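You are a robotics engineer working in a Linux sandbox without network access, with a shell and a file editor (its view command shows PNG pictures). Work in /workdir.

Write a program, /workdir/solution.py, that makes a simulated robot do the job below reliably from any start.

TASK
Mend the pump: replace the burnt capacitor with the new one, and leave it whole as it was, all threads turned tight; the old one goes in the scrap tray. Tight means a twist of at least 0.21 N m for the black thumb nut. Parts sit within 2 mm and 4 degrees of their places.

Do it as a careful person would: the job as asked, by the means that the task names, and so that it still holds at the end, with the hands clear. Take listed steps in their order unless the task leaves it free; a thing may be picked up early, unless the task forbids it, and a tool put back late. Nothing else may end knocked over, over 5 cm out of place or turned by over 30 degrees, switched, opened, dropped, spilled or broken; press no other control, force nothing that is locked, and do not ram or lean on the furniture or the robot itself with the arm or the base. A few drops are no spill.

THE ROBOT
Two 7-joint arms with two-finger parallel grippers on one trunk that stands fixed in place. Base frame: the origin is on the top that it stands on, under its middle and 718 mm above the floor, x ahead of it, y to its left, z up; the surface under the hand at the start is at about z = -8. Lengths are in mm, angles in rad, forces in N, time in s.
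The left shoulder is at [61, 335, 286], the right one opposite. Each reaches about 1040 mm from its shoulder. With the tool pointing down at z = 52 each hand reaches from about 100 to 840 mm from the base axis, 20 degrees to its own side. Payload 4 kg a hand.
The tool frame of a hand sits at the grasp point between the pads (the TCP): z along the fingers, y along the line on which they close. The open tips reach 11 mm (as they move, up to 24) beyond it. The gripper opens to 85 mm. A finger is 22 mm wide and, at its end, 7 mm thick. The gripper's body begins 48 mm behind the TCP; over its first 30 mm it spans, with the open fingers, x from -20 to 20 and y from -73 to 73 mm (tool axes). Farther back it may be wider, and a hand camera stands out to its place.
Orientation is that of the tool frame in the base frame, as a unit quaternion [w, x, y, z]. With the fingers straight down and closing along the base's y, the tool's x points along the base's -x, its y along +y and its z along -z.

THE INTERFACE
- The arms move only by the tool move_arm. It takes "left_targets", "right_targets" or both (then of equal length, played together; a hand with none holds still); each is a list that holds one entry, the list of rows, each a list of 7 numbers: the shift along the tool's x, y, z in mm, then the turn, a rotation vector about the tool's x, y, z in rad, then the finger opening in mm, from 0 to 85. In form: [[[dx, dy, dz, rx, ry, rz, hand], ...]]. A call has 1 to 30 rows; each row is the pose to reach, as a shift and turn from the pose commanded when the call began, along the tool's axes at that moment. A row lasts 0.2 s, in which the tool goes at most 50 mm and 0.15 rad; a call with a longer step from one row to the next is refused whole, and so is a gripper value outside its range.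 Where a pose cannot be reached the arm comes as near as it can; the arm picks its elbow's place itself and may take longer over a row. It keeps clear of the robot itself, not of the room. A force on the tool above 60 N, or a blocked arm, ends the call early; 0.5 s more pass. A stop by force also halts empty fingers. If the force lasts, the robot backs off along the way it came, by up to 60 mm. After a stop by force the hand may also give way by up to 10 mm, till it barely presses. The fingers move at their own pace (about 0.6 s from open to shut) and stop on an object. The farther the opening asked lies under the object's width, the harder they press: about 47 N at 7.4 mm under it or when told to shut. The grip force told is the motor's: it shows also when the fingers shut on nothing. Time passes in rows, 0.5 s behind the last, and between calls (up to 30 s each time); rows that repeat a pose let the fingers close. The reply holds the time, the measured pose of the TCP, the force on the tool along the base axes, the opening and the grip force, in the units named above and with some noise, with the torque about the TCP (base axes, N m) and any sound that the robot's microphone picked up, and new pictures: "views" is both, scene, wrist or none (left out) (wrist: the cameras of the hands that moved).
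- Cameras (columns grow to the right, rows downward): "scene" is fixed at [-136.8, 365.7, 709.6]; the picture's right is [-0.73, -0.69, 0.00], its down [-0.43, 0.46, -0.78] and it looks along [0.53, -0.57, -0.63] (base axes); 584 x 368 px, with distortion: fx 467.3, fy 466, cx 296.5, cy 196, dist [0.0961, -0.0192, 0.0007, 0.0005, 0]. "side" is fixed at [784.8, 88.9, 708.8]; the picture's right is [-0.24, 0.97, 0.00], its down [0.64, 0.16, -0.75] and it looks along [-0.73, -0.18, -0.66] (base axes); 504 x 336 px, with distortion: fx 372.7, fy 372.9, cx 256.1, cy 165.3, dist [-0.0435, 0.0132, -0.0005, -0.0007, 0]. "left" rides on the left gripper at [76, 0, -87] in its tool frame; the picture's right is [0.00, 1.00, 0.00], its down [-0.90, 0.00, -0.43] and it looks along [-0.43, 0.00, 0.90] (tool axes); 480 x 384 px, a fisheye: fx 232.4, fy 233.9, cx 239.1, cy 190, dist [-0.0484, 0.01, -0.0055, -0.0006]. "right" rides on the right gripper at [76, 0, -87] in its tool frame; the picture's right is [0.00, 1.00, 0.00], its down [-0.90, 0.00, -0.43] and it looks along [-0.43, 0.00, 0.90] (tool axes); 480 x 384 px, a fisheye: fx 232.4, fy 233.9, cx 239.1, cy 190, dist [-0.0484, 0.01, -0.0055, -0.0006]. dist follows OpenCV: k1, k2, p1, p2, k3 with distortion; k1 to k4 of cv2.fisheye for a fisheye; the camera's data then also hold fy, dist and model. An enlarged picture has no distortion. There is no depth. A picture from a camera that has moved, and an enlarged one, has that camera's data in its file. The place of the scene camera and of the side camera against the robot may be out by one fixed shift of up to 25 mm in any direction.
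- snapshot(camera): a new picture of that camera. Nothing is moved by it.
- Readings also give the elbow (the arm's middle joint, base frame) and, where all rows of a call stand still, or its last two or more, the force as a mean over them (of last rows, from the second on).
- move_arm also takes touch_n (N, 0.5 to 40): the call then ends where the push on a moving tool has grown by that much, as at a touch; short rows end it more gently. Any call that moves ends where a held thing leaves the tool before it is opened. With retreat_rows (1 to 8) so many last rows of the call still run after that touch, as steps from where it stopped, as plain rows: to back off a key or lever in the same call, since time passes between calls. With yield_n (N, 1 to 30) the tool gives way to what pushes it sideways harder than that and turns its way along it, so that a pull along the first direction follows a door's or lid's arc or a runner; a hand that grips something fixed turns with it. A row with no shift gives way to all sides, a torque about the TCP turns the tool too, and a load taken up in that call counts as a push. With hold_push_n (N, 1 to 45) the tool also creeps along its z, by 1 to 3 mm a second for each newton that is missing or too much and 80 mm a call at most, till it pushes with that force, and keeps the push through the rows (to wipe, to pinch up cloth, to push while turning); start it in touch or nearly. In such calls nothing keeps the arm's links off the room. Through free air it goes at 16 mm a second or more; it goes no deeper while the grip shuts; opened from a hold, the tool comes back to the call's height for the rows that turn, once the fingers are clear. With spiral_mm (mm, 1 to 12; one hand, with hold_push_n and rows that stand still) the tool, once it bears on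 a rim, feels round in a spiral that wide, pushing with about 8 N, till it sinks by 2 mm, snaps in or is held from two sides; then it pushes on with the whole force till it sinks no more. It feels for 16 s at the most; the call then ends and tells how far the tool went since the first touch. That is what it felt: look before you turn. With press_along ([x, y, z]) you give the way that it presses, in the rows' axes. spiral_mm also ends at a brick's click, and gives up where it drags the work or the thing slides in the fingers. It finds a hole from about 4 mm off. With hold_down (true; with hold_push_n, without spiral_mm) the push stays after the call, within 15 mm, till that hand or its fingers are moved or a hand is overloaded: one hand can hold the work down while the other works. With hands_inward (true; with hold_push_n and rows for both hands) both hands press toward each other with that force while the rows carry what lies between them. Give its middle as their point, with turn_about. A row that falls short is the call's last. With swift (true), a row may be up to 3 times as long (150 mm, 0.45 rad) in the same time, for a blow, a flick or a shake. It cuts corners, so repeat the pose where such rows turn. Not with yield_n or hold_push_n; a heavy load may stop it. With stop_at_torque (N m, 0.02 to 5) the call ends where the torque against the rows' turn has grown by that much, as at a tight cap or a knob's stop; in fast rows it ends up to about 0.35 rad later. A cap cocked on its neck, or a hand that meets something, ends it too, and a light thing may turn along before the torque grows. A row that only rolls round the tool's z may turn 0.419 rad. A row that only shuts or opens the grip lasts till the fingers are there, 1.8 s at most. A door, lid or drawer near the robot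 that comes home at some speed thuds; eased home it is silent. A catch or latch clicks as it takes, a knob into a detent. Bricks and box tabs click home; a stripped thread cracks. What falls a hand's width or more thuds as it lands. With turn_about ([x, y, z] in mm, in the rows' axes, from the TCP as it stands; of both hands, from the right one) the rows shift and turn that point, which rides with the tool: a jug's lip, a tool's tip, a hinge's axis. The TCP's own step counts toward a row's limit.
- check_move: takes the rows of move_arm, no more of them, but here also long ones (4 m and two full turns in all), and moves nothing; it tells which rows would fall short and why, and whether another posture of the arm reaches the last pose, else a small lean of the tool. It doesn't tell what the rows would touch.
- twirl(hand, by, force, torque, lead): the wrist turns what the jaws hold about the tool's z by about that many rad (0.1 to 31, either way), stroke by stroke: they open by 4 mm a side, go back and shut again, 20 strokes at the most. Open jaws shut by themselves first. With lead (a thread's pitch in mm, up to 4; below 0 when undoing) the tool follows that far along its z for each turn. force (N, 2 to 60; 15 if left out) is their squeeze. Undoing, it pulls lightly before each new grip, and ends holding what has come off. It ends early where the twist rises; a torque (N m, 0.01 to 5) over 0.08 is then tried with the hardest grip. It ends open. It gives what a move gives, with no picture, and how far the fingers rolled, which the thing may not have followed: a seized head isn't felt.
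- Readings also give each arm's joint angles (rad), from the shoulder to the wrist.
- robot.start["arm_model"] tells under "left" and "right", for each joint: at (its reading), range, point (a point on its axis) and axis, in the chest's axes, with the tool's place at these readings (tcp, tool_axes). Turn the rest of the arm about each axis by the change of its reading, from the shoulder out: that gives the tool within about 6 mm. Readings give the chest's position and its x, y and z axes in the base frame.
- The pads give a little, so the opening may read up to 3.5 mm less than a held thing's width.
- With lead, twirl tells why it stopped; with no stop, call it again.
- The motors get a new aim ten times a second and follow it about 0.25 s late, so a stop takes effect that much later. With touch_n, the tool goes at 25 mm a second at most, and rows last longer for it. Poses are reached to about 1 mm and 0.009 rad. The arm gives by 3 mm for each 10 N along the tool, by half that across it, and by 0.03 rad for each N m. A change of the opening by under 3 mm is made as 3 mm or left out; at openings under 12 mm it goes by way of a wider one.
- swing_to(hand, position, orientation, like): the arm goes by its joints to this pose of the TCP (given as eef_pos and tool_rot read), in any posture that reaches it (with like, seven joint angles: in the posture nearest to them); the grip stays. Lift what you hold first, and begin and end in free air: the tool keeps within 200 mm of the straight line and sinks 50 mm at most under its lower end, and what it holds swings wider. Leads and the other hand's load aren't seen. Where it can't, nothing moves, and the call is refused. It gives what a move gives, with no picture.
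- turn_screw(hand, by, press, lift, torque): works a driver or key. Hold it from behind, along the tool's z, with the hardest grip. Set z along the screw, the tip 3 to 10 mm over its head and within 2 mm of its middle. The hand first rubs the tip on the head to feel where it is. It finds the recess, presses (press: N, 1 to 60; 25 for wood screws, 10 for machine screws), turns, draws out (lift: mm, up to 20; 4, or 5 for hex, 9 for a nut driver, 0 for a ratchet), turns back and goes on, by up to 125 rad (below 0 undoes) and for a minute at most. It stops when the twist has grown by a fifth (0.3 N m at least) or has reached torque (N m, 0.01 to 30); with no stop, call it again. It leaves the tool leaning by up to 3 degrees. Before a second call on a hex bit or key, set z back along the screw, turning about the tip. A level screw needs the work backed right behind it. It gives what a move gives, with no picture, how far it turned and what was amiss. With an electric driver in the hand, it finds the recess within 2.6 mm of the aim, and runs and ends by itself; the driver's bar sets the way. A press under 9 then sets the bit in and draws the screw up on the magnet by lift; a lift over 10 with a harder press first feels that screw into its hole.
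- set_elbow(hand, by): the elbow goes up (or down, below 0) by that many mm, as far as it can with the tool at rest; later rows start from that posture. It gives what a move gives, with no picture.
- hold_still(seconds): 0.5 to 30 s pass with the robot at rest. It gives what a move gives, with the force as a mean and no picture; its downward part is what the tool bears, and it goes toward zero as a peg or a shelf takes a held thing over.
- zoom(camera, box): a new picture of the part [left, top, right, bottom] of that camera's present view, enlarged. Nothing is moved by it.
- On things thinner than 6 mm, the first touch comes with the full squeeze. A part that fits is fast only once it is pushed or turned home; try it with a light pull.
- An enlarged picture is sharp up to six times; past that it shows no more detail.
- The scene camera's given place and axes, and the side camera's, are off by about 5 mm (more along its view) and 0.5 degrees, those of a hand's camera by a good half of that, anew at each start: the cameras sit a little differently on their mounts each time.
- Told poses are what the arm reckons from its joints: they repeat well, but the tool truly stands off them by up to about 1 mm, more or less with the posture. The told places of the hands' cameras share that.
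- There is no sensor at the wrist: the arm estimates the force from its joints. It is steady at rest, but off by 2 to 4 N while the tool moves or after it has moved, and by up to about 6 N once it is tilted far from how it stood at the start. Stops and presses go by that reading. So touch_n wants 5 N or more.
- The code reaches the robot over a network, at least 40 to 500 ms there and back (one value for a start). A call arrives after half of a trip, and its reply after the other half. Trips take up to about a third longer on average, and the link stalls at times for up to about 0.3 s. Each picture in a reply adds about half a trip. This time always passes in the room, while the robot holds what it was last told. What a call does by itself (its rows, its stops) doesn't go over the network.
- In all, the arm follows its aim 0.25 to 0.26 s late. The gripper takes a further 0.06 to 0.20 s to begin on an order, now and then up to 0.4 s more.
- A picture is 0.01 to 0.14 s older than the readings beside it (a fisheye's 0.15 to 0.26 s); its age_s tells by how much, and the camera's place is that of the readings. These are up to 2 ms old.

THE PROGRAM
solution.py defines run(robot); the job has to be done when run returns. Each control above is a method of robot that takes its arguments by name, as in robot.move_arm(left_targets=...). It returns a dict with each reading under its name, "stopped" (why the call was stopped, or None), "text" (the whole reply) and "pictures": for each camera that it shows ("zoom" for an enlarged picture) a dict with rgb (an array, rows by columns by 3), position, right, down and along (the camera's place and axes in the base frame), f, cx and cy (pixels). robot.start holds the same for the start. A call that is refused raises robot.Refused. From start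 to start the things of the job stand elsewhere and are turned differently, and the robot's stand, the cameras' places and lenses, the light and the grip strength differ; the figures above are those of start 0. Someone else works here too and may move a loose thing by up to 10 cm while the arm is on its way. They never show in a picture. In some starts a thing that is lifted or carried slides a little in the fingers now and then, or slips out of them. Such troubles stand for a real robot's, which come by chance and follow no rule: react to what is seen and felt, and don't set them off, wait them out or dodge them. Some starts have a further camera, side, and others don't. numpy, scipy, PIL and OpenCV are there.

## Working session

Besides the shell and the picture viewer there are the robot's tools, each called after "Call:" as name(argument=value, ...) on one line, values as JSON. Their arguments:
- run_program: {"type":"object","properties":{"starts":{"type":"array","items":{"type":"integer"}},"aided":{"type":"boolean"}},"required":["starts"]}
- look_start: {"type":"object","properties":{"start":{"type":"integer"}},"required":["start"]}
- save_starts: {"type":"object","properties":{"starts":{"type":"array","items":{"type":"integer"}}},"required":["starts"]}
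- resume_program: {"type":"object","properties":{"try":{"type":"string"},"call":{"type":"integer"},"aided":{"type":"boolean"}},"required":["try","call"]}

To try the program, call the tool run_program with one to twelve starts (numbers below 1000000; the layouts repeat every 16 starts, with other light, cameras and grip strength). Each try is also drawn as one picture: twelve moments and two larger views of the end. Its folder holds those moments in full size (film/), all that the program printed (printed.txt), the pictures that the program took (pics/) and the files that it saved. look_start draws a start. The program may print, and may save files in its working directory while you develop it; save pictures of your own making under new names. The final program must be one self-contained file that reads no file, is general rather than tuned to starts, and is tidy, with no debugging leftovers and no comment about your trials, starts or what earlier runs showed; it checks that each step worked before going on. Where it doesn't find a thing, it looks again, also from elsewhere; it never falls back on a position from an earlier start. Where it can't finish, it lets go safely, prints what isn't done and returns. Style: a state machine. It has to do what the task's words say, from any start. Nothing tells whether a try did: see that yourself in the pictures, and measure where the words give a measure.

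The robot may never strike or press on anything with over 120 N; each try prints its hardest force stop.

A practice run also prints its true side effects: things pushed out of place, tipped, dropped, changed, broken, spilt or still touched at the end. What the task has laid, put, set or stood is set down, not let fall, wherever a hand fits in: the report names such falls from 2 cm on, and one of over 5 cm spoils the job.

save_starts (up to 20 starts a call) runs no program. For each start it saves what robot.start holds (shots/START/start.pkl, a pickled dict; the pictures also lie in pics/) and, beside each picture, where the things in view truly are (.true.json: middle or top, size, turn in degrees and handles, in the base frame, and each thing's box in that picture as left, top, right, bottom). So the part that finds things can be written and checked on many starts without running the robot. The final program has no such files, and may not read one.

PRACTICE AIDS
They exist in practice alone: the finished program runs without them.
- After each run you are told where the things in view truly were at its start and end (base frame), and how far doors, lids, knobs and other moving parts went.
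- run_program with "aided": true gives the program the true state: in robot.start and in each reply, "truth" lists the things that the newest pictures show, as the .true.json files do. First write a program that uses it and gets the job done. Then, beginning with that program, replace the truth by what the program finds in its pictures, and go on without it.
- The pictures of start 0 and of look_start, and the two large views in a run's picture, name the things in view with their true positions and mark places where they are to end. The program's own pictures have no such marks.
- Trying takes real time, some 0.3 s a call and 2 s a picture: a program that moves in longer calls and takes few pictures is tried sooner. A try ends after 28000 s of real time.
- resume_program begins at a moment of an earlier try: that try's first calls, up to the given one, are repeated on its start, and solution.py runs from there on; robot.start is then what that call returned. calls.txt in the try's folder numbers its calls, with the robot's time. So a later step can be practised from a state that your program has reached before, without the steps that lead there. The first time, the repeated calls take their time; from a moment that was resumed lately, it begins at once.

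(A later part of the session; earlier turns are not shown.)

```bash
cd /workdir && ls && wc -l src/*.py && cat src/80_job.py
```

```text
dev.py
e1.py
e2.py
e3.py
e4.py
e5.py
e6.py
e7.py
ed.py
fake.py
fake2.py
go.py
kin.py
lg.sh
lib0.py
mk.py
model.py
mont.py
off.py
pics
pr.sh
runs
shots
solution.py
src
src_013
src_023
start0
t
t.py
truth.py
view
x1.py
x2.py
x3.py
   146 src/10_geom.py
   104 src/20_arm.py
   322 src/30_motion.py
    67 src/40_eye.py
    79 src/45_parts.py
   285 src/50_see.py
    83 src/55_find.py
   327 src/70_bench.py
    95 src/75_grasps.py
   593 src/80_job.py
  2101 total


# ---------------------------------------------------------------- the job

TIGHT = 0.42        # N m asked of the last turn, well over the 0.21 N m that count as tight
STROKE, PITCH = 5 * math.pi / 6, 1.0        # five of the nut's twelve teeth; mm for each turn
HOLD_DOWN = 35.0    # N on the board while the old capacitor is pulled
MOST_STEPS, MOST_TRIES = 100, 8
ON_THE_PUMP = ("nut", "cover", "stud", *CANS)


class Job(Bench):
    """Each state does one step, checks it and names the next state."""

    def __init__(self, robot):
        super().__init__(robot)
        self.done, self.failures = set(), collections.Counter()
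        self.trouble, self.afresh, self.checked_width = None, False, 0.0

    def work(self, state="survey"):
        for steps in itertools.count():
            self.rig.whim = 5.0 * self.failures[state]
            try:
                state = getattr(self, state if steps < MOST_STEPS else "give_up")()
            except Trouble as trouble:
                print(f"{state}: {trouble}")
                self.failures[state] += 1
                self.trouble, self.afresh = trouble, self.failures[state] % 3 == 0
                state = "recover" if self.failures[state] < MOST_TRIES else "give_up"
            if state is None:
                return

    def next_step(self):
        """The state that follows from what is on the pump and in the hands."""
        arm, closing = self.holder, "new" in self.fitted
        for state in ("survey", "measure"):
            if state not in self.done:
                return state
        if arm.holds == "nut":
            return "start_nut" if closing and arm.grasp[2, 2] < -0.99 else "park_nut"
        if arm.holds == "cover":
            return "fit_cover" if closing else "park_cover"
        if arm.holds == "old":
            return "scrap_old"
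        if arm.holds == "new":
            return "check_blades" if arm is self.main and arm.grasp[2, 2] < -0.85 else "relay_new"
        if closing and "press_home" not in self.done:
            return "press_home"
        if closing:
            return "tighten" if "nut" in self.fitted else "take_nut" if "cover" in self.fitted else "take_cover"
        for name, state in (("nut", "unscrew"), ("cover", "take_cover"), ("old", "pull_old")):
            if name in self.fitted:
                return state
        return "pick_new" if "check_tray" in self.done else "pick_old"

    @property
    def holder(self):
        return self.helper if self.helper.holds else self.main

    # -- when a step has failed

    def recover(self):
        """Brings the hands into free air, sees what they still hold, and looks for what is missing.

        A load is put down for a search, and also if it sits badly or a step keeps failing with it."""
        lost = self.trouble.name if isinstance(self.trouble, Missing) else None
        if lost:
            self.misses.append((lost, self.middle(lost)))
        for arm in (self.helper, self.main):
            if arm.holds and (not arm.squeezes or arm.width < arm.held_width - 3):
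                lost, arm.holds, arm.load = arm.holds, None, ()
                self.note_fall(lost, arm.pose @ arm.grasp)
            elif arm.holds in self.fitted or (arm.holds and arm.holds == arm.other.holds):
                self.let_go(arm)
            self.back_off(arm)
            if arm.holds and (not self.check_grasp(arm) or self.afresh or lost):
                self.rest(arm.other)
                self.park(arm, leeway=15)
        if lost:
            self.search(lost)
        elif isinstance(self.trouble, Barred) and not self.holder.holds and self.helper.eye.correction.any():
            self.main, self.helper = self.helper, self.main
        return self.next_step()

    def give_up(self):
        for arm in self.rig.arms:
            for self.rig.whim in (0, 10, 20):
                with contextlib.suppress(Trouble):
                    if arm.holds in self.fitted:
                        self.let_go(arm)
                    self.back_off(arm)
                    if arm.holds and arm.squeezes:
                        self.check_grasp(arm)
                        self.park(arm, leeway=8 + self.rig.whim)
                    self.rest(arm)
        steps = {"the old capacitor is not in the scrap tray": "check_tray" in self.done,
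                 "the new capacitor is not fitted": "press_home" in self.done,
                 "the cover is not on": "cover" in self.fitted,
                 "the nut is not tight": "tighten" in self.done}
        print("Not done:", "; ".join(step for step, done in steps.items() if not done) or "the hands are not at rest")

    # -- finding everything

    def survey(self):
        self.rig.table, again = -5.0, self.failures["survey"]
        offset = 70 * heading(2.0 * again) * bool(again)
        self.rest(self.main)
        for arm in (self.helper, self.main):
            for x, y, yaw, lean in ((260, 130, math.pi, 0), (330, 40, 0, 0), (230, 140, 0, -0.35), (380, 560, 0, 0)):
                T = downward(offset * (y < 500) + (x, y * arm.side, 420), yaw)
                with contextlib.suppress(Barred):
                    arm.travel([T @ spin(lean * Y), T @ spin(0.6 * Z), T @ spin(-0.6 * Z)], 85)
                    self.views.append(arm.eye.look())
        self.find_pump()
        points = landmarks(self.views)
        free = np.minimum(self.rig.distance(points, ("leaflet",)), self.rig.trunk_distance(points)) > 30
        leaflet = find_leaflet(points[free & (np.abs(points[:, 2] - 140) < 125)], self.rig.table, self.middle("pump"))
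        if leaflet is not None:
            self.note("leaflet", leaflet)
            self.footprints += list(apply(leaflet, list(itertools.product((-180, 180), (0,), (0, 280))))[:, :2])
        for name in ("tray", "block", "new"):
            for T in self.sightings(name, self.views, self.rig.table + LOOKS[name].height)[:1]:
                self.note(name, T)
                self.footprints += list((self.middle(name) + ring(LOOKS[name].width / 2, n=8))[:, :2])
        for name in ("tray", "new") + ("leaflet", "block") * (not again):
            if name not in self.places:
                raise Trouble(f"the {name} is nowhere to be seen")
        self.done.add("survey")
        return "measure"

    def find_pump(self):
        """Looks closer at what may be the cover until the warning sign turns up."""
        for T in self.sightings("cover", self.views, self.rig.table + PUMP_HEIGHT):
            point = apply(T, LOOKS["cover"].middle)
            arm = self.looker(point)
            with contextlib.suppress(Barred):
                self.face(arm, point, (230, 280), 0)
                cover = level_cover(arm.eye.zoom(point, 80), point[2], self.size, 20.0)
                if cover is not None:
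                    self.footprints += list(apply(cover, oblong(-10 * X, 220, 108))[:, :2])
                    return self.note_pump(cover)
        raise Trouble("the pump is nowhere to be seen")

    def ease(self, arm):
        """How well the arm can do the work at the pump and the tray, with the other arm helping."""
        pump, new = self.places["pump"], self.places["new"]
        tasks = [(arm, *cover_grasps(pump, self.size)), (arm, nut_grasps(pump, self.size), 0),
                 (arm, *self.pulling_grasps(arm))]
        tasks += [(arm.other, *lying_grasps(can, self.size, "foot")[:2]) for can in (new, reversed_can(new, self.size))]
        ratings = [(hand.rate(poses, 45, ("tray", "table", *ON_THE_PUMP)) - costs).max() for hand, poses, costs in tasks]
        return np.maximum(ratings, [-150] * 3 + [-30] * 2).sum() + self.ease_at_tray(arm)

    def ease_at_tray(self, arm):
        cans, costs = leaning_cans(self.size)
        poses = self.tray_floor @ cans @ top_grasps(np.eye(4), self.size)[0][0]
        return max(-150, *(arm.rate(poses, 45, ("tray", "table", *ON_THE_PUMP)) - costs / 3))

    def measure(self):
        """Each hand looks at the warning sign from all round, to learn its camera's place and the pump's."""
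        self.helper, self.main = sorted(self.rig.arms, key=self.ease)
        for arm in (self.helper, self.main):
            self.rest(arm.other)
            if not self.circle(arm) and (arm is self.main or not self.failures["measure"]):
                raise Missing("cover")
        self.done.add("measure")
        return "unscrew"

    def circle(self, arm):
        """Tells whether the hand saw the sign well enough."""
        sign = functools.partial(self.middle, "cover")
        axes = downward(sign() + 60 * Z, 0)
        axes = (axes @ spin(-arm.chain.solve(axes)[0][0, 6] * arm.chain.sense * Z))[:3, :3]
        order, sights, miss = arm.chain.sense * (-1 if arm.joints[6] > 0 else 1), [], np.inf
        for roll, height, lean in ((-2.4, 170, 0 * X), (-1.6, 100, 0.4 * Y), (-0.8, 60, 0 * X), (-0.5, 75, -0.4 * X),
                                   (0.3, 75, 0.4 * X), (0.8, 60, 0 * X), (1.6, 75, -0.3 * Y), (2.4, 60, 0 * X)):
            away = np.cross(unit(sign() - arm.chain.shoulder), Z)
            ways = list(itertools.product((0, 50, 100), (0, 0.35, 0.7, 1.0, -0.35)))
            poses = [pose(sign(), turn(slant * away) @ axes) @ spin(roll * order * Z) @ spin(lean) @ shift(z=-height - more)
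                     for more, slant in ways]
            try:
                arm.travel(arm.ranked(poses, 85, np.abs(ways) @ (0.2, 40), back=0), 85)
            except Barred:
                continue
            view = arm.eye.zoom(sign(), 45)
            corners = sign_near(view, self.places["pump"], self.size)
            if corners is not None:
                sights.append((view, corners))
            if corners is not None and len(sights) > 1:
                cover, size, miss = calibrate(arm.eye, sights, self.places["pump"], self.size)
                if miss < 1.2:
                    self.size, self.rig.table = size, cover[2, 3] - PUMP_HEIGHT * size
                    self.note_pump(cover)
        if len(sights) < 5 or miss > 1.2:
            arm.eye.correction = np.zeros(6)
        return arm.eye.correction.any()

    # -- opening the pump

    def for_turning(self, poses, way, room=1.5):
        """Of the tool poses at the nut, those first that leave the wrist room to turn that way."""
        chain = self.main.chain
        costs = 6 * np.abs(chain.solve(poses)[0][:, 6] + room * way * chain.sense)
        return self.main.ranked(poses, 45, costs, ON_THE_PUMP)

    def nut_height(self, view):
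        """How far over the cover the view shows the nut on the stud."""
        pump = self.places["pump"]
        nut, found = self.fit("nut", [view], pump @ shift(z=1), [0.6, 0.6, 2.5, 0.01, 0.01, 0.2], 3)
        if found < PLAIN - 0.1:
            raise Trouble("the nut is not to be seen on the stud")
        return nut[2, 3] - pump[2, 3]

    def reach_nut(self, way):
        """Brings the open hand round the nut on the stud."""
        arm = self.main
        self.see_cover(arm, self.for_turning(nut_grasps(self.places["pump"], self.size), way)[0])
        nut = self.places["pump"] @ shift(z=np.clip(self.nut_height(arm.eye.zoom(self.middle("nut"), 30)) - 1, 0, 7))
        self.reach(arm, self.for_turning(nut_grasps(nut, self.size), way)[0], 45)

    def leave_nut(self):
        self.main.grip(50)
        self.main.advance(-50)

    def turn_nut(self, way, torque, *reports):
        """Turns the nut until the robot gives one of the reports; stroke by stroke, lest the arm wind itself up."""
        arm = self.main
        for _ in range(30):
            if gap(arm.pose, self.places["pump"])[0] > 45:
                self.reach_nut(way)
            start = arm.aim
            text = arm.act("twirl", by=STROKE * way, force=25.0, lead=PITCH * way, torque=torque)["text"]
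            if any(report in text for report in reports):
                return
            arm.go(shift(z=arm.pose[2, 3] - start[2, 3]) @ start)
            if arm.wound:
                self.leave_nut()
        raise Trouble(f"the nut does not come {'tight' if way > 0 else 'off'}")

    def unscrew(self):
        arm = self.main
        self.turn_nut(-1, 0.7, "come off")
        self.fitted.remove("nut")
        self.hold(arm, "nut", inverse(nut_grasps(np.eye(4), self.size)[0]))
        arm.opening = 0.0
        arm.advance(-25)
        self.check_grasp(arm)
        return "park_nut"

    def park_nut(self):
        self.park(self.holder)
        return self.next_step()

    def take_cover(self):
        """From the pump or from the table; from there, if there is room, with a hold that suits the pump."""
        arm, opening = self.main, COVER_WIDTH * self.size + 13

        def grasps():
            poses, costs = cover_grasps(self.places["cover"], self.size)
            costs = costs - arm.rate(cover_grasps(self.places["pump"], self.size)[0], opening, ON_THE_PUMP).clip(-100)
            return arm.ranked(poses, opening, costs, ("cover", "stud", *CANS))

        self.see_cover(arm, grasps()[0])
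        self.reach(arm, grasps()[0], opening)
        self.take(arm, "cover", COVER_WIDTH * self.size, 5.0)
        arm.rise(12, 3)
        self.fitted.discard("cover")
        arm.rise((COVER_HEIGHT + STUD_HEIGHT) * self.size + 4, 12)
        return self.next_step()

    def park_cover(self):
        self.park(self.holder)
        return self.next_step()

    # -- the old capacitor

    def press_approaches(self, arm):
        poses, costs = presses(self.places["pump"], self.size)
        return shift(z=6) @ arm.ranked(poses, 0, costs, ("nut", "cover") * ("cover" in self.fitted), 45, True) @ shift(z=-45)

    def pulling_grasps(self, arm):
        """Grasps of the old capacitor and their costs, which are high if the other hand then has no way to the board."""
        poses, costs = top_grasps(self.socket, self.size)
        ratings = arm.rate(poses, 44, ON_THE_PUMP) - costs
        for i in np.argsort(-ratings)[:min(4, np.isfinite(ratings).sum())]:
            with arm.supposed_at(poses[i], 30), arm.other.supposed_at(self.rests(arm.other)[0], 0), contextlib.suppress(Barred):
                arm.other.way(self.press_approaches(arm.other), 0, ON_THE_PUMP)
                costs[i] -= 100
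                break
        return poses, costs + 100

    def hold_down(self):
        """The helper presses on the board, for the pump is light enough to come up with the capacitor."""
        arm = self.helper
        arm.grip(0)
        T = arm.travel(self.press_approaches(arm), within=1.0) @ shift(z=45)
        if arm.meets(T, 12) or not arm.feel(shift(z=-20) @ T, 1.5, 9):
            raise Trouble("the helping hand does not find the board")
        arm.play([arm.aim] * 8, hold_push_n=HOLD_DOWN, hold_down=True, press_along=(-arm.aim[2, :3]).tolist())
        return T

    def pull_old(self):
        arm = self.main
        self.rest(arm.other)
        poses, costs = self.pulling_grasps(arm)
        grasp = inverse(self.socket) @ arm.travel(arm.ranked(poses, 44, costs, ("old", "stud")) @ shift(z=-55), 85)
        self.see(arm, "pump")
        self.reach(arm, self.socket @ grasp @ shift(z=55), 44)
        try:
            self.take(arm, "old", 2 * CAN_RADIUS * self.size)
        except Trouble:
            if self.rig.has_heard("pop"):       # it has come out before, so it has slipped and fallen off the pump
                self.fitted.remove("old")
                self.note_fall("old", self.socket)
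            raise Missing("old") from None
        press = self.hold_down()
        seated, unloaded = arm.aim, arm.reading("wrist_force")[2]
        arm.rise(26, 2)
        if arm.reading("wrist_force")[2] < unloaded - 10:
            arm.go(seated, step=2)
            raise Trouble("the old capacitor does not come out")
        self.fitted.remove("old")
        self.helper.go(press, step=5)
        self.helper.advance(-45)
        self.rest(self.helper)
        arm.rise(60, 15)
        return "scrap_old"

    def see_tray(self, arm):
        self.face(arm, self.middle("tray"), (130, 200), 70)
        self.see(arm, "tray")

    def scrap_old(self):
        arm = self.holder
        self.see_tray(arm)
        stands, costs = self.stands(arm)
        self.lower(arm, arm.ranked(self.tray_floor @ stands @ inverse(arm.grasp), 45, costs, ("tray", "table")))
        return "check_tray"

    def check_tray(self):
        arm = self.looker(self.middle("tray"))
        self.see_tray(arm)
        view = arm.eye.zoom(self.middle("tray"), 70)
        inside = apply(self.places["tray"], np.mgrid[-36:37:2, -32:33:2, 16:17].reshape(3, -1).T)
        if not np.diff(np.nanpercentile(sample(brownness(view), view.project(inside)), [35, 94])) > 0.17:
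            raise Missing("old")
        self.done.add("check_tray")
        return "pick_new"

    def pick_old(self):
        if np.linalg.norm((self.middle("old") - self.middle("tray"))[:2]) < 35:
            self.done.add("check_tray")
        else:
            self.pick("old", [(arm, "across", -self.ease_at_tray(arm)) for arm in self.rig.arms])
        return self.next_step()

    # -- the new capacitor

    def pick(self, name, ways):
        """Picks a lying capacitor up in the best of the ways (arm, kind of grasp, cost); tells the kind."""
        arm, ignore = self.looker(self.middle(name)), (name, "table")
        self.face(arm, self.middle(name), (90, 140, 200))
        self.see(arm, name)
        for _ in range(3):
            can, options = self.places[name], []
            for arm, way, cost in ways:
                poses, costs, width = lying_grasps(can, self.size, way)
                rating = (arm.rate(poses, width + 14, ignore, 48) - costs).max() - cost
                options.append((rating + self.rig.whim * self.rig.dice.random(), arm, way, poses, costs, width))
            _, arm, way, poses, costs, width = max(options, key=lambda option: option[0])
            self.rest(arm.other)
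            T = arm.travel(arm.ranked(poses, width + 14, costs, ignore, 48) @ shift(z=-48), width + 14) @ shift(z=48)
            self.see(arm, name)
            distance, angle = gap(can, self.places[name])
            if distance < 6 and angle < 0.12:
                self.reach(arm, self.places[name] @ inverse(can) @ T, width + 14, back=48)
                self.take(arm, name, width)
                arm.advance(-48, 12)
                self.check_grasp(arm)
                return way
        raise Missing(name)

    def pick_new(self):
        ways = [(arm, way, cost) for arm in self.rig.arms for way, cost in (("across", 25), ("ends", 35))]
        return "hand_over" if self.pick("new", [(self.helper, "foot", 0), *ways]) == "foot" else "relay_new"

    def relay_new(self):
        """Lays the capacitor where the helper can take it by its foot."""
        arm, rolls = self.holder, np.array([0, 0.3, -0.3, 0.6, -0.6])
        self.rest(arm.other)
        spots, costs = self.free_spots(self.helper, self.middle("pump") * (1, 0.5, 1) + 80 * X, 120)
        cans = np.array([lying(spot + CAN_RADIUS * self.size * Z, yaw) for spot in spots for yaw in ROLLS])
        grasps, grasp_costs, width = lying_grasps(cans[0], self.size, "foot")
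        foot = inverse(cans[0]) @ grasps[grasp_costs.argmin()]
        costs = np.repeat(costs, len(ROLLS)) - self.helper.rate(shift(z=20) @ cans @ foot, width + 14, ("table",))
        poses = cans[:, None] @ [spin(roll * Z) for roll in rolls] @ self.upside(arm) @ inverse(arm.grasp)
        self.lower(arm, arm.ranked(poses, arm.width + 14, np.add.outer(costs, 25 * np.abs(rolls)).ravel(), ("table",)))
        return "pick_new"

    def meetings(self, offer, grasps):
        """Poses of the capacitor in mid-air, the best first, that suit the helper at offer and the main hand at one
        of the grasps; both are given in the capacitor's frame."""
        level = inverse(frame((0, 0, 0), Z, offer[:3, 2]))
        places = np.array(list(itertools.product(range(130, 420, 70), range(-200, 201, 100), (170, 250, 330))))
        cans, costs = [], []
        for place, cost in zip(places, self.brink(places) + 0.15 * places[:, 2]):
            for azimuth, lean, roll in itertools.product((1.1, 1.57, 2.0), (0.7, 1.0), (0, 0.4, -0.4)):
                axis = math.sin(lean) * heading(azimuth * self.main.side) + math.cos(lean) * Z
                cans.append(frame(place, axis, -Z) @ spin(roll * Z) @ level)
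                costs.append(cost + 5 * abs(roll))
        costs = costs - self.main.rate(np.array(cans)[:, None] @ grasps, 50, back=90).reshape(len(cans), -1).max(1)
        return self.helper.ranked(np.array(cans) @ offer, 50, costs, back=90) @ inverse(offer)

    def read_blades(self, arm, views):
        """Puts the roll of the capacitor in the hand right, by views that are given in the hand's frame."""
        rolled, plain = fit_blades(views, arm.grasp, self.size)
        if plain < PLAIN_BLADES:
            raise Trouble("the capacitor's blades are not to be seen")
        arm.grasp = rolled

    def hand_over(self):
        giver, taker = self.helper, self.main
        poses, costs = top_grasps(self.socket, self.size)
        grasp = inverse(self.socket) @ taker.ranked(poses, 44, costs, ("stud",))[0]
        grasps = np.array([spin((roll + CAN_FLAT) * Z) @ grasp for roll in (0, math.pi)])
        self.read_blades(giver, [giver.eye.zoom(apply(giver.pose @ giver.grasp, 10 * Z), 35).within(giver.pose)])
        giver.travel(self.meetings(inverse(giver.grasp), grasps) @ inverse(giver.grasp))
        self.check_grasp(giver)
        can = giver.pose @ giver.grasp
        grasp = inverse(can) @ taker.travel(taker.ranked(can @ grasps, 50, back=90) @ shift(z=-85), 50) @ shift(z=85)
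        taker.go(can @ grasp @ shift(z=-35))
        can, found = self.fit("new", [taker.eye.zoom(apply(can, 25 * Z), 40)], can, [2, 2, 2, 0.02, 0.02, 1e-4], 6)
        if found < PLAIN - 0.15:
            raise Trouble("the new capacitor is not to be seen in the helping hand")
        self.places["new"] = can
        taker.go(can @ grasp @ shift(z=-28), within=0.7)
        if taker.meets(can @ grasp):
            raise Trouble("the hands met")
        self.take(taker, "new", 2 * CAN_RADIUS * self.size)
        giver.holds, giver.load = None, ()
        giver.grip(55)
        giver.advance(-60)
        return "check_blades"

    def check_blades(self):
        """The helper looks from two sides at the blades of the capacitor in the main hand."""
        arm, looker, views = self.main, self.helper, []
        self.checked_width = arm.width
        stance = frame(55 * X - 35 * Z, -X, -Z)
        grasps = np.array([spin(roll * Z) for roll in ROLLS]) @ inverse(arm.grasp)
        if gap(looker.pose, arm.pose)[0] > 200:
            can = self.meetings(stance, grasps)[0]
            arm.travel(arm.ranked(can @ grasps, 50, back=0))
        else:
            can = arm.pose @ arm.grasp
            can = frame(can[:3, 3], can[:3, 2], -looker.pose[:3, 2])
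        looker.travel(looker.ranked([can @ spin(roll * Z) @ stance for roll in (0, 0.4, -0.4)], 70, np.arange(3), back=0), 70)
        for wanted in (0, 1.0):
            toward = (inverse(arm.pose @ arm.grasp) @ looker.pose)[:3, 3]
            rolls = wrap(bearing(toward) + np.array([wanted, -wanted, wanted + math.pi, math.pi - wanted]))
            poses = [arm.pose @ arm.grasp @ spin(roll * Z) @ inverse(arm.grasp) for roll in rolls]
            with contextlib.suppress(Barred):
                arm.travel(arm.ranked(poses, 40, 5 * np.abs(rolls), back=0, other=True))
            views.append(looker.eye.zoom(apply(arm.pose @ arm.grasp, 15 * Z), 38).within(arm.pose))
        if not self.check_grasp(arm, views):
            raise Trouble("the new capacitor is not to be seen in the hand")
        self.read_blades(arm, views)
        return "plug_in"

    def plug_in(self):
        """Touches the board beside the slots to learn its height, feels for the slots and starts the blades in them."""
        arm, depth = self.main, BLADE_LENGTH * self.size
        poses = np.array([self.socket @ spin(roll * Z) @ inverse(arm.grasp) for roll in (0, math.pi)])
        T = arm.ranked(poses, 40, 3 * poses[:, :3, 0] @ self.socket[:3, 0], ("stud", "pump"))[0]
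        home = inverse(self.socket) @ T @ arm.grasp
        self.peer(arm, self.middle("pump"), T, 35, 135)
        self.see(arm, "pump")
        arm.travel(shift(z=75) @ self.socket @ home @ inverse(arm.grasp))
        self.check_slide(arm)
        if abs(arm.width - self.checked_width) > 0.25:
            raise Trouble("the new capacitor has rolled in the fingers")
        T = self.socket @ home @ inverse(arm.grasp)
        T[2, 3] = arm.peck(pose(-4.5 * self.socket[:3, 0]) @ T, depth + 8, -5)[2] - depth
        arm.rise(5)
        self.rig.heard.clear()
        arm.seat(T, depth, depth - 1.7, 1.0)
        arm.press(T[2, 3] - 2, 26.0, "snap")
        self.let_go(arm)
        self.fitted.add("new")
        self.note("new", self.socket)
        arm.advance(-55)
        return "press_home"

    def press_home(self):
        """The contacts may take more force than the grip can carry, so the shut fingers press on the top."""
        arm = self.main
        if not self.rig.has_heard("snap"):
            poses, costs = top_grasps(self.socket, self.size)
            top = apply(self.socket, CAN_LENGTH * self.size * Z)
            poses = arm.ranked([tips_on(top, T) for T in poses], 0, costs, ("stud", "new"))
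            arm.grip(0)
            T = shift(z=-30) @ arm.travel(shift(z=30) @ poses)
            arm.peck(T, BLADE_LENGTH + 6, -10)
            arm.press(T[2, 3] - 4, 54.0, "snap")
            proud = arm.pose[2, 3] - T[2, 3]
            arm.rise(45)
            if not self.rig.has_heard("snap") and abs(proud) > 2:
                raise Trouble("the new capacitor does not go home")
        self.done.add("press_home")
        return "take_cover"

    # -- closing the pump

    def fit_cover(self):
        arm, lift = self.main, (COVER_HEIGHT + STUD_HEIGHT) * self.size
        self.peer(arm, self.middle("pump"), self.places["pump"] @ inverse(arm.grasp), 85, 150)
        self.see(arm, "pump")
        pump = self.places["pump"]
        arm.travel(shift(z=lift + 25) @ pump @ inverse(arm.grasp))
        self.check_slide(arm)
        T = pump @ inverse(arm.grasp)
        arm.go(shift(z=lift + 5) @ T, within=0.7)
        if arm.meets(shift(z=18) @ T, 9):
            raise Trouble("the cover meets something on its way down")
        arm.seat(T, 13.0, 2.2, 0.8)
        self.let_go(arm)
        arm.advance(-50)
        self.note("cover", pump)
        self.see_cover(arm, T)
        distance, angle = gap(self.places["cover"], pump)
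        if distance > 3 or angle > 0.03:
            raise Trouble("the cover does not sit on the pump")
        self.fitted.add("cover")
        return "take_nut"

    def take_nut(self):
        arm = self.main

        def grasps():
            poses, costs = loose_nut_grasps(self.places["nut"], self.size)
            return arm.ranked(poses, 42, costs, ("nut", "table"))

        camera, _, fingers = grasps()[0][:3, :3].T
        self.peer(arm, self.middle("nut"), downward(0 * X, bearing(0.1 * camera - fingers)), 10, 60)
        self.see(arm, "nut")
        self.reach(arm, grasps()[0], 42)
        self.take(arm, "nut", NUT_WIDTH * self.size)
        arm.advance(-50, 15)
        return self.next_step()

    def start_nut(self):
        """Gives the nut its first turn without letting go, and tries with a light pull whether it has caught."""
        arm, rim = self.main, STUD_HEIGHT * self.size

        def homes():
            return self.for_turning(np.array([self.places["pump"] @ spin(roll * Z) @ inverse(arm.grasp) for roll in ROLLS]), 1, 2.4)

        self.see_cover(arm, homes()[0])
        home = shift(z=-40) @ arm.travel(shift(z=40) @ homes()) @ arm.grasp
        if self.check_grasp(arm) and arm.grasp[2, 2] > -0.99:
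            return "park_nut"
        T = home @ inverse(arm.grasp)
        arm.go(shift(z=rim + 4) @ T, step=15, within=0.4)
        if not arm.feel(shift(z=-3) @ T, 0.8, 6):
            raise Trouble("the nut does not find the stud")
        about = arm.aim @ arm.grasp
        arm.play([about @ spin(-0.14 * k * Z) @ inverse(arm.grasp) for k in range(1, 31)], hold_push_n=6.0)
        if not arm.tug():
            raise Trouble("the nut has not caught the thread")
        self.let_go(arm, 16)
        self.fitted.add("nut")
        nut = upright(self.places["nut"][:3, 3], bearing(arm.aim[:3, 0]))
        arm.go(nut_grasps(nut, self.size)[0], step=5, within=0.7)
        return "tighten"

    def tighten(self):
        """The twist is read only roughly, so it has to rise twice, and the nut has to be seen down on the cover."""
        arm = self.main
        for _ in range(2):
            self.turn_nut(1, TIGHT, "torque asked for", "turns too hard")
        self.leave_nut()
        self.see_cover(arm, arm.aim)
        if self.nut_height(arm.eye.zoom(self.middle("nut"), 30)) > 3.5:
            raise Trouble("the nut is not down on the cover")
        self.done.add("tighten")
        return "finish"

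    def finish(self):
        for arm in self.rig.arms:
            self.rest(arm)


def run(robot):
    Job(robot).work()
```

```bash
cd /workdir && cat src/70_bench.py
```

```text
# ---------------------------------------------------------------- finding, taking and putting things

ROLLS = np.arange(12) * math.pi / 6
CANS = ("old", "new")
PLAIN, PLAIN_BLADES = 0.45, 0.35        # how much of a thing's edges has to be found


def lying(middle, yaw):
    """The pose of a capacitor that lies with its middle there."""
    return frame(middle, heading(yaw), Z) @ shift(z=-LOOKS["new"].middle[2])


class Bench:
    """Knows where the things are, and how the hands look at them, take them and put them down."""

    def __init__(self, robot):
        self.rig = Rig(robot)
        self.main, self.helper = self.rig.arms
        self.size = 1.0
        self.places, self.fitted = {}, {"nut", "cover", "old"}
        self.views, self.misses = [arm.eye.first for arm in self.rig.arms], []
        self.footprints = [point[:2] for foot in (0 * X, *(arm.chain.shoulder for arm in self.rig.arms))
                           for point in foot + ring(50, n=8)]

    # -- where things are

    @property
    def socket(self):
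        return self.places["pump"] @ pose(SOCKET * self.size)

    @property
    def deck(self):
        """The middle of the pump's flat top, which is the cover's or the board."""
        return apply(self.places["pump"], BOARD * self.size * (1, 1, "cover" not in self.fitted))

    @property
    def tray_floor(self):
        return self.places["tray"] @ shift(z=3)

    def middle(self, name):
        return apply(self.places[name], LOOKS[name].middle * self.size)

    def note(self, name, T):
        self.places[name] = T
        self.rig.solids[name] = solids_of(name, T, 1.0 if name in ("tray", "block", "leaflet") else self.size)

    def note_pump(self, T):
        for name in ("pump", "stud", *self.fitted):
            self.note(name, self.socket if name in CANS else T)

    def note_seen(self, name, T):
        if name == "pump" or name in self.fitted:
            self.note_pump(T)
        else:
            self.note(name, T)

    def note_fall(self, name, T):
        """Notes a thing that left the hand at T as lying on the table below."""
        foot = np.array([*T[:2, 3], self.rig.table])
        if name in self.fitted:
            self.note_pump(self.places["pump"])
        elif name in CANS:
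            self.note(name, lying(foot + CAN_RADIUS * self.size * Z, 0))
        else:
            self.note(name, upright(foot + COVER_HEIGHT * self.size * (name == "cover") * Z, bearing(T[:3, 0])))

    def inland(self, points):
        """How far the points lie within the ring of things that are known to stand on the table."""
        hull = cv2.convexHull(np.float32(self.footprints))
        return np.array([cv2.pointPolygonTest(hull, (float(p[0]), float(p[1])), True) for p in points])

    def brink(self, points):
        """The cost of handling things at these points, from where they might roll off the table."""
        return np.interp(self.inland(points), (-400, 50, 130), (140, 5, 0))

    # -- looking

    def rests(self, arm):
        return arm.ranked([downward(arm.berth, yaw) for yaw in ROLLS], 85)

    def rest(self, arm):
        """Takes the arm out of the other's way."""
        rests = self.rests(arm)
        if gap(arm.pose, rests[0])[0] > 30:
            arm.travel(rests)

    def stances(self, point, heights, ahead=0.0):
        """Tool poses from which the camera sees the point, and what each costs."""
        poses, costs = [], []
        for yaw, height in itertools.product(ROLLS, heights):
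            for lean in (0 * X, 0.35 * X, -0.35 * X, 0.35 * Y, -0.35 * Y, 0.7 * X, -0.7 * X, 0.7 * Y, -0.7 * Y):
                poses.append(downward(point, yaw) @ spin(lean) @ shift(x=-ahead, z=-height))
                costs.append(20 * np.linalg.norm(lean) + 0.08 * (height - heights[0]))
        poses = np.array(poses)
        sights = (poses @ self.main.eye.mount)[:, :3, 3] - point
        marks = point + sights[:, None] * np.linspace(0.25, 1, 10)[:, None]
        free = np.min([self.rig.distance(marks, (*CANS, "nut", "stud"))] + [s.distance(marks) for s in MAST], (0, 2))
        return poses, costs + 2 * np.clip(20 - free, 0, 35)

    def face(self, arm, point, heights=(70, 130, 200), ahead=15.0):
        """Brings the hand to where its camera sees the point."""
        poses, costs = self.stances(point, heights, ahead)
        self.rest(arm.other)
        arm.travel(arm.ranked(poses, 85, costs, back=0), None if arm.holds else 85)

    def peer(self, arm, point, T, ahead, height):
        """The same for a hand that is to stay turned as in T; the point comes to lie ahead of the fingers."""
        poses = [pose(point, T[:3, :3]) @ shift(x=-ahead, z=-height - more) for more in (0, 40, 80)]
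        self.rest(arm.other)
        try:
            arm.travel(arm.ranked(poses, arm.width, np.array([0, 8, 16]), back=0))
        except Barred:
            self.face(arm, point, (height, height + 60), ahead)

    def looker(self, point):
        """The hand that is best placed to look at the point."""
        poses, costs = self.stances(point, (70, 130, 200))
        return max(self.rig.arms, key=lambda arm: (arm.rate(poses, 85) - costs).max())

    def fit(self, name, views, T, spread, slack, pivot=None):
        return EdgeFit(name, views, T, self.size, spread, pivot).best(slack)

    def sightings(self, name, views, height=None):
        """Poses that the thing may have, by the oblongs in the views that nothing known hides; the likeliest first."""
        look, height = LOOKS[name], self.middle(name)[2] if height is None else height
        ignore = self.rig.solids if height > self.rig.table + 100 else (name, "tray", "block", "nut", *CANS)
        votes = []
        for view in views:
            own = patches(view, look, height, self.size)
            rays = np.linspace(own * (1, 1, 0) + height * Z, view.pose[:3, 3], 40)
            votes.append(own[self.rig.distance(rays, ignore).min(0) > -6])
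        found = []
        for T, weight in candidates(votes, height, 0.35 * look.radius):
            misses = sum(name == what and np.linalg.norm(T[:3, 3] - lead) < 20 for what, lead in self.misses)
            yaw = bearing(T[:3, 0]) + math.pi * (T[:3, 0] @ self.places.get(name, T)[:3, 0] < 0)
            if weight > 1.5 and np.hypot(*T[:2, 3]) < 900:
                found.append((weight * 0.5 ** misses, lying(T[:3, 3], yaw) if name in CANS
                              else upright(T[:3, 3], yaw) @ pose(-look.middle * self.size)))
        return [T for _, T in sorted(found, key=lambda sighting: -sighting[0])]

    def recognise(self, name, view, T):
        """The true pose of a thing that the view is to show near T, or None if it does not."""
        if name == "cover":
            cover = level_cover(view, T[2, 3], self.size, 1.5)
            if cover is not None or "cover" in self.fitted:
                return cover
            T, found = self.fit(name, [view], T, [6, 6, 6, 0.1, 0.1, 0.1], 10)
        elif name == "pump":
            T, found = self.fit("board" if self.fitted else "socket", [view], T, [6, 6, 0.3, 1e-4, 1e-4, 0.06], 8)
        elif name == "nut":
            near, far = (self.fit(name, [view], end, [6, 6, 2, 0.01, 0.01, 0.2], 10, pose(T[:3, 3]))
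                         for end in view.nearest_first(T, reversed_nut(T, self.size)))
            T, found = near if shows_collar(view, near[0], self.size) else far
        elif name in CANS:
            middle = apply(T, LOOKS[name].middle * self.size)
            floor = self.deck[2] if middle[2] > self.deck[2] else self.rig.table
            T = lying((*middle[:2], floor + CAN_RADIUS * self.size + 1), bearing(T[:3, 2]))
            for _ in range(2):
                T, found = self.fit(name, [view], frame(T[:3, 3], T[:3, 2], Z), [3, 6, 6, 0.2, 0.12, 1e-4], 10)
            ends = view.nearest_first(T, reversed_can(T, self.size))
            near, far = (fit_blades([view], end, self.size)[1] for end in ends)
            T = ends[0 if 2 * near - far > 0.48 else 1]     # blades at the far end may be hidden
        else:
            return next((seen for seen in self.sightings(name, [view]) if gap(seen, T)[0] < 130), None)
        return T if found > PLAIN else None

    def see(self, arm, name):
        """Notes just where the thing is, looking from where the hand is."""
        T = self.recognise(name, arm.eye.zoom(self.middle(name), LOOKS[name].radius), self.places[name])
        if T is None:
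            raise Missing(name)
        self.note_seen(name, T)

    def see_cover(self, arm, T):
        """Looks at the cover with the hand turned as in T."""
        self.peer(arm, self.middle("cover"), T, 35 if arm.holds else 18, 75)
        self.see(arm, "cover")

    def leads(self, name, views):
        """The likeliest sightings of a thing; a loose one may lie on the table or on top of the pump."""
        if name == "pump" or name in self.fitted:
            return self.sightings(name, views)[:3]
        low, high = (self.sightings(name, views, floor + LOOKS[name].height * self.size)
                     for floor in (self.rig.table, self.deck[2]))
        return [T for T in high if np.linalg.norm(T[:2, 3] - self.deck[:2]) < 60][:1] + low[:3]

    def search(self, name):
        """Looks for the thing in ever wider rings round where it was, and more closely at what may be it."""
        if name == "pump" or name in self.fitted:
            name = "cover" if "cover" in self.fitted else "pump"
        last, views, tried = self.middle(name), [], []
        for spot in (last, *(last + ring(80, n=4)), self.deck, *(last + ring(180, n=7)), None):
            if spot is None:
                views += self.views
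            else:
                with contextlib.suppress(Barred):
                    arm = self.looker(spot)
                    self.face(arm, spot, (160, 240, 320), 40)
                    views.append(arm.eye.zoom(spot, 100 if name == "nut" else 140))
            for T in self.leads(name, views) if views else ():
                point = apply(T, LOOKS[name].middle * self.size)
                if all(np.linalg.norm(point - lead) > 15 for lead in tried):
                    tried.append(point)
                    with contextlib.suppress(Barred):
                        arm = self.looker(point)
                        self.face(arm, point)
                        T = self.recognise(name, arm.eye.zoom(point, LOOKS[name].radius + 5), T)
                        if T is not None:
                            return self.note_seen(name, T)
        raise Missing(name)

    # -- taking and putting

    def hold(self, arm, name, grasp):
        arm.holds, arm.grasp, arm.held_width = name, grasp, arm.width
        arm.load = balls_of(name, grasp, self.size)
        self.rig.solids.pop(name, None)

    def reach(self, arm, T, opening, back=50.0):
        """The open hand goes to the pose; it feels its way over the last stretch."""
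        arm.travel(T @ shift(z=-back), opening, within=0.7)
        if arm.meets(T):
            raise Trouble(f"the {arm.name} hand met something on its way in")

    def take(self, arm, name, width, squeeze=85.0):
        """Shuts the hand on the thing, which has to be about that wide."""
        arm.grip(width - squeeze)
        if not (arm.squeezes and abs(arm.width - width) < 4.5):
            raise Trouble(f"the {arm.name} hand has no proper hold of the {name}")
        self.hold(arm, name, inverse(arm.pose) @ self.places[name])

    def check_grasp(self, arm, views=()):
        """Looks how the load sits in the hand, also in the given views of it; tells whether it was plain to see."""
        roll, radius = {"nut": (0.2, 30), "cover": (0.02, 60)}.get(arm.holds, (0.05 * abs(arm.grasp[0, 2]) + 1e-4, 45))
        views = [arm.eye.zoom(apply(arm.pose, arm.load[:, :3].mean(0)), radius).within(arm.pose), *views]

        def fit(grasp, slide):
            return self.fit(arm.holds, views, grasp, [slide, 1.5, slide, 0.04, 0.04 * slide, roll], 7, np.eye(4))

        grasp, found = fit(arm.grasp, 3)
        swung = [fit(shift(z=8) @ spin(angle * Y) @ shift(z=-8) @ arm.grasp, 4) for angle in (-0.5, -0.17, 0.17, 0.5)]
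        slid, plainer = fit(max(swung, key=lambda result: result[1] * (gap(result[0], arm.grasp)[0] < 25))[0], 2)
        if plainer > found + 0.03:
            grasp, found = slid, plainer
        if found > PLAIN - 0.05:
            self.hold(arm, arm.holds, grasp)
        return found > PLAIN - 0.05

    def check_slide(self, arm):
        """The same for a grasp that is known well: the look counts only if it shows that the load has slid."""
        known = arm.grasp
        self.check_grasp(arm)
        distance, angle = gap(known, arm.grasp)
        if distance < 1.5 and angle < 0.04:
            arm.grasp = known

    def let_go(self, arm, spread=12.0):
        """Opens the hand and notes where its load stays."""
        self.note(arm.holds, arm.pose @ arm.grasp)
        arm.holds, arm.load = None, ()
        arm.grip(arm.width + spread)

    def free_spots(self, arm, near, count=80):
        """The free places on the table that suit the arm best, and what each costs."""
        spots = np.array([(*(near[:2] + offset), self.rig.table)
                          for offset in np.mgrid[-390:391:30, -390:391:30].reshape(2, -1).T])
        spots = spots[self.inland(spots) > -10]
        room = np.minimum(self.rig.distance(spots + 15 * Z), self.rig.trunk_distance(spots + 50 * Z))
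        costs = (0.04 * np.linalg.norm(spots - near, axis=1) + 0.3 * np.clip(90 - room, 0, None)
                 + self.brink(spots))
        costs -= arm.rate([downward(spot + 40 * Z, 0) for spot in spots], 0, self.rig.solids, 0).clip(-25)
        best = np.argsort(costs)[:count]
        return spots[best], costs[best]

    def upside(self, arm):
        """The roll that turns a lying capacitor's held side up."""
        return inverse(frame((0, 0, 0), Z, -arm.grasp[2, :3]))

    def lower(self, arm, poses, leeway=8.0):
        """Sets the load down where the first of the tool poses with a free way puts it, and lets go once it stands."""
        T = shift(z=-45) @ arm.travel(shift(z=45) @ poses)
        if arm.meets(shift(z=leeway) @ T):
            raise Trouble(f"something is in the way of the {arm.holds}")
        if not arm.feel(shift(z=-leeway - 2) @ T):
            raise Trouble(f"the {arm.holds} finds nothing to stand on")
        self.let_go(arm)
        arm.rise(50)

    def stands(self, arm):
        """Poses of the load, on a floor at the origin, in which it can be let go; and what each costs."""
        uprightness = -arm.grasp[2, 2]
        if arm.holds in CANS and uprightness > 0.7:
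            return leaning_cans(self.size)
        if arm.holds in CANS:
            T = lying(CAN_RADIUS * self.size * Z, 0) @ self.upside(arm)
        elif arm.holds == "cover":
            T = pose(np.multiply((-COVER_MIDDLE, 0, COVER_HEIGHT), self.size))
        elif -0.9 < uprightness < 0.4:
            T = frame(NUT_WIDTH / 2 * self.size * Z, X, Z) @ self.upside(arm)
        else:
            T = np.eye(4) if uprightness > 0 else reversed_nut(np.eye(4), self.size)
        return np.array([spin(yaw * Z) @ T for yaw in ROLLS]), np.zeros(len(ROLLS))

    def park(self, arm, leeway=8.0):
        """Sets the load down on a free spot near the pump; the nut so that there is room for its best grasp."""
        (spots, spot_costs), (stands, costs) = self.free_spots(arm, self.places["pump"][:3, 3]), self.stands(arm)
        spots, costs = np.array([pose(spot) for spot in spots])[:, None], np.add.outer(spot_costs, costs).ravel()
        if arm.holds == "nut":
            grasps = [poses[costs.argmin()] for poses, costs in (loose_nut_grasps(T, self.size) for T in stands)]
            costs -= self.main.rate(spots @ grasps, 42, ("table",)).clip(-100) / 2
        poses = arm.ranked(spots @ stands @ inverse(arm.grasp), arm.width + 25, costs, ("table",), other=True)
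        self.lower(arm, poses[::3], leeway)

    def back_off(self, arm):
        """Draws the hand out from among the things, a loaded one upward, and then away from the robot."""
        if not arm.holds and arm.squeezes:
            arm.grip(arm.width + 12)
        for _ in range(4):
            if arm.gaps(arm.joints, arm.width)[0] < 15:
                arm.play(line(arm.aim, shift(z=25) @ arm.aim if arm.holds else arm.aim @ shift(z=-25), 5))
        for _ in range(3):
            poses = [pose(20 * way) @ arm.aim for way in (0 * X, X, -X, Y, -Y, Z)]
            best = arm.clearance(arm.chain.solve(poses, arm.joints)[0], arm.width).clip(None, 10).round().argmax()
            if best:
                arm.play(line(arm.aim, poses[best], 5))
```

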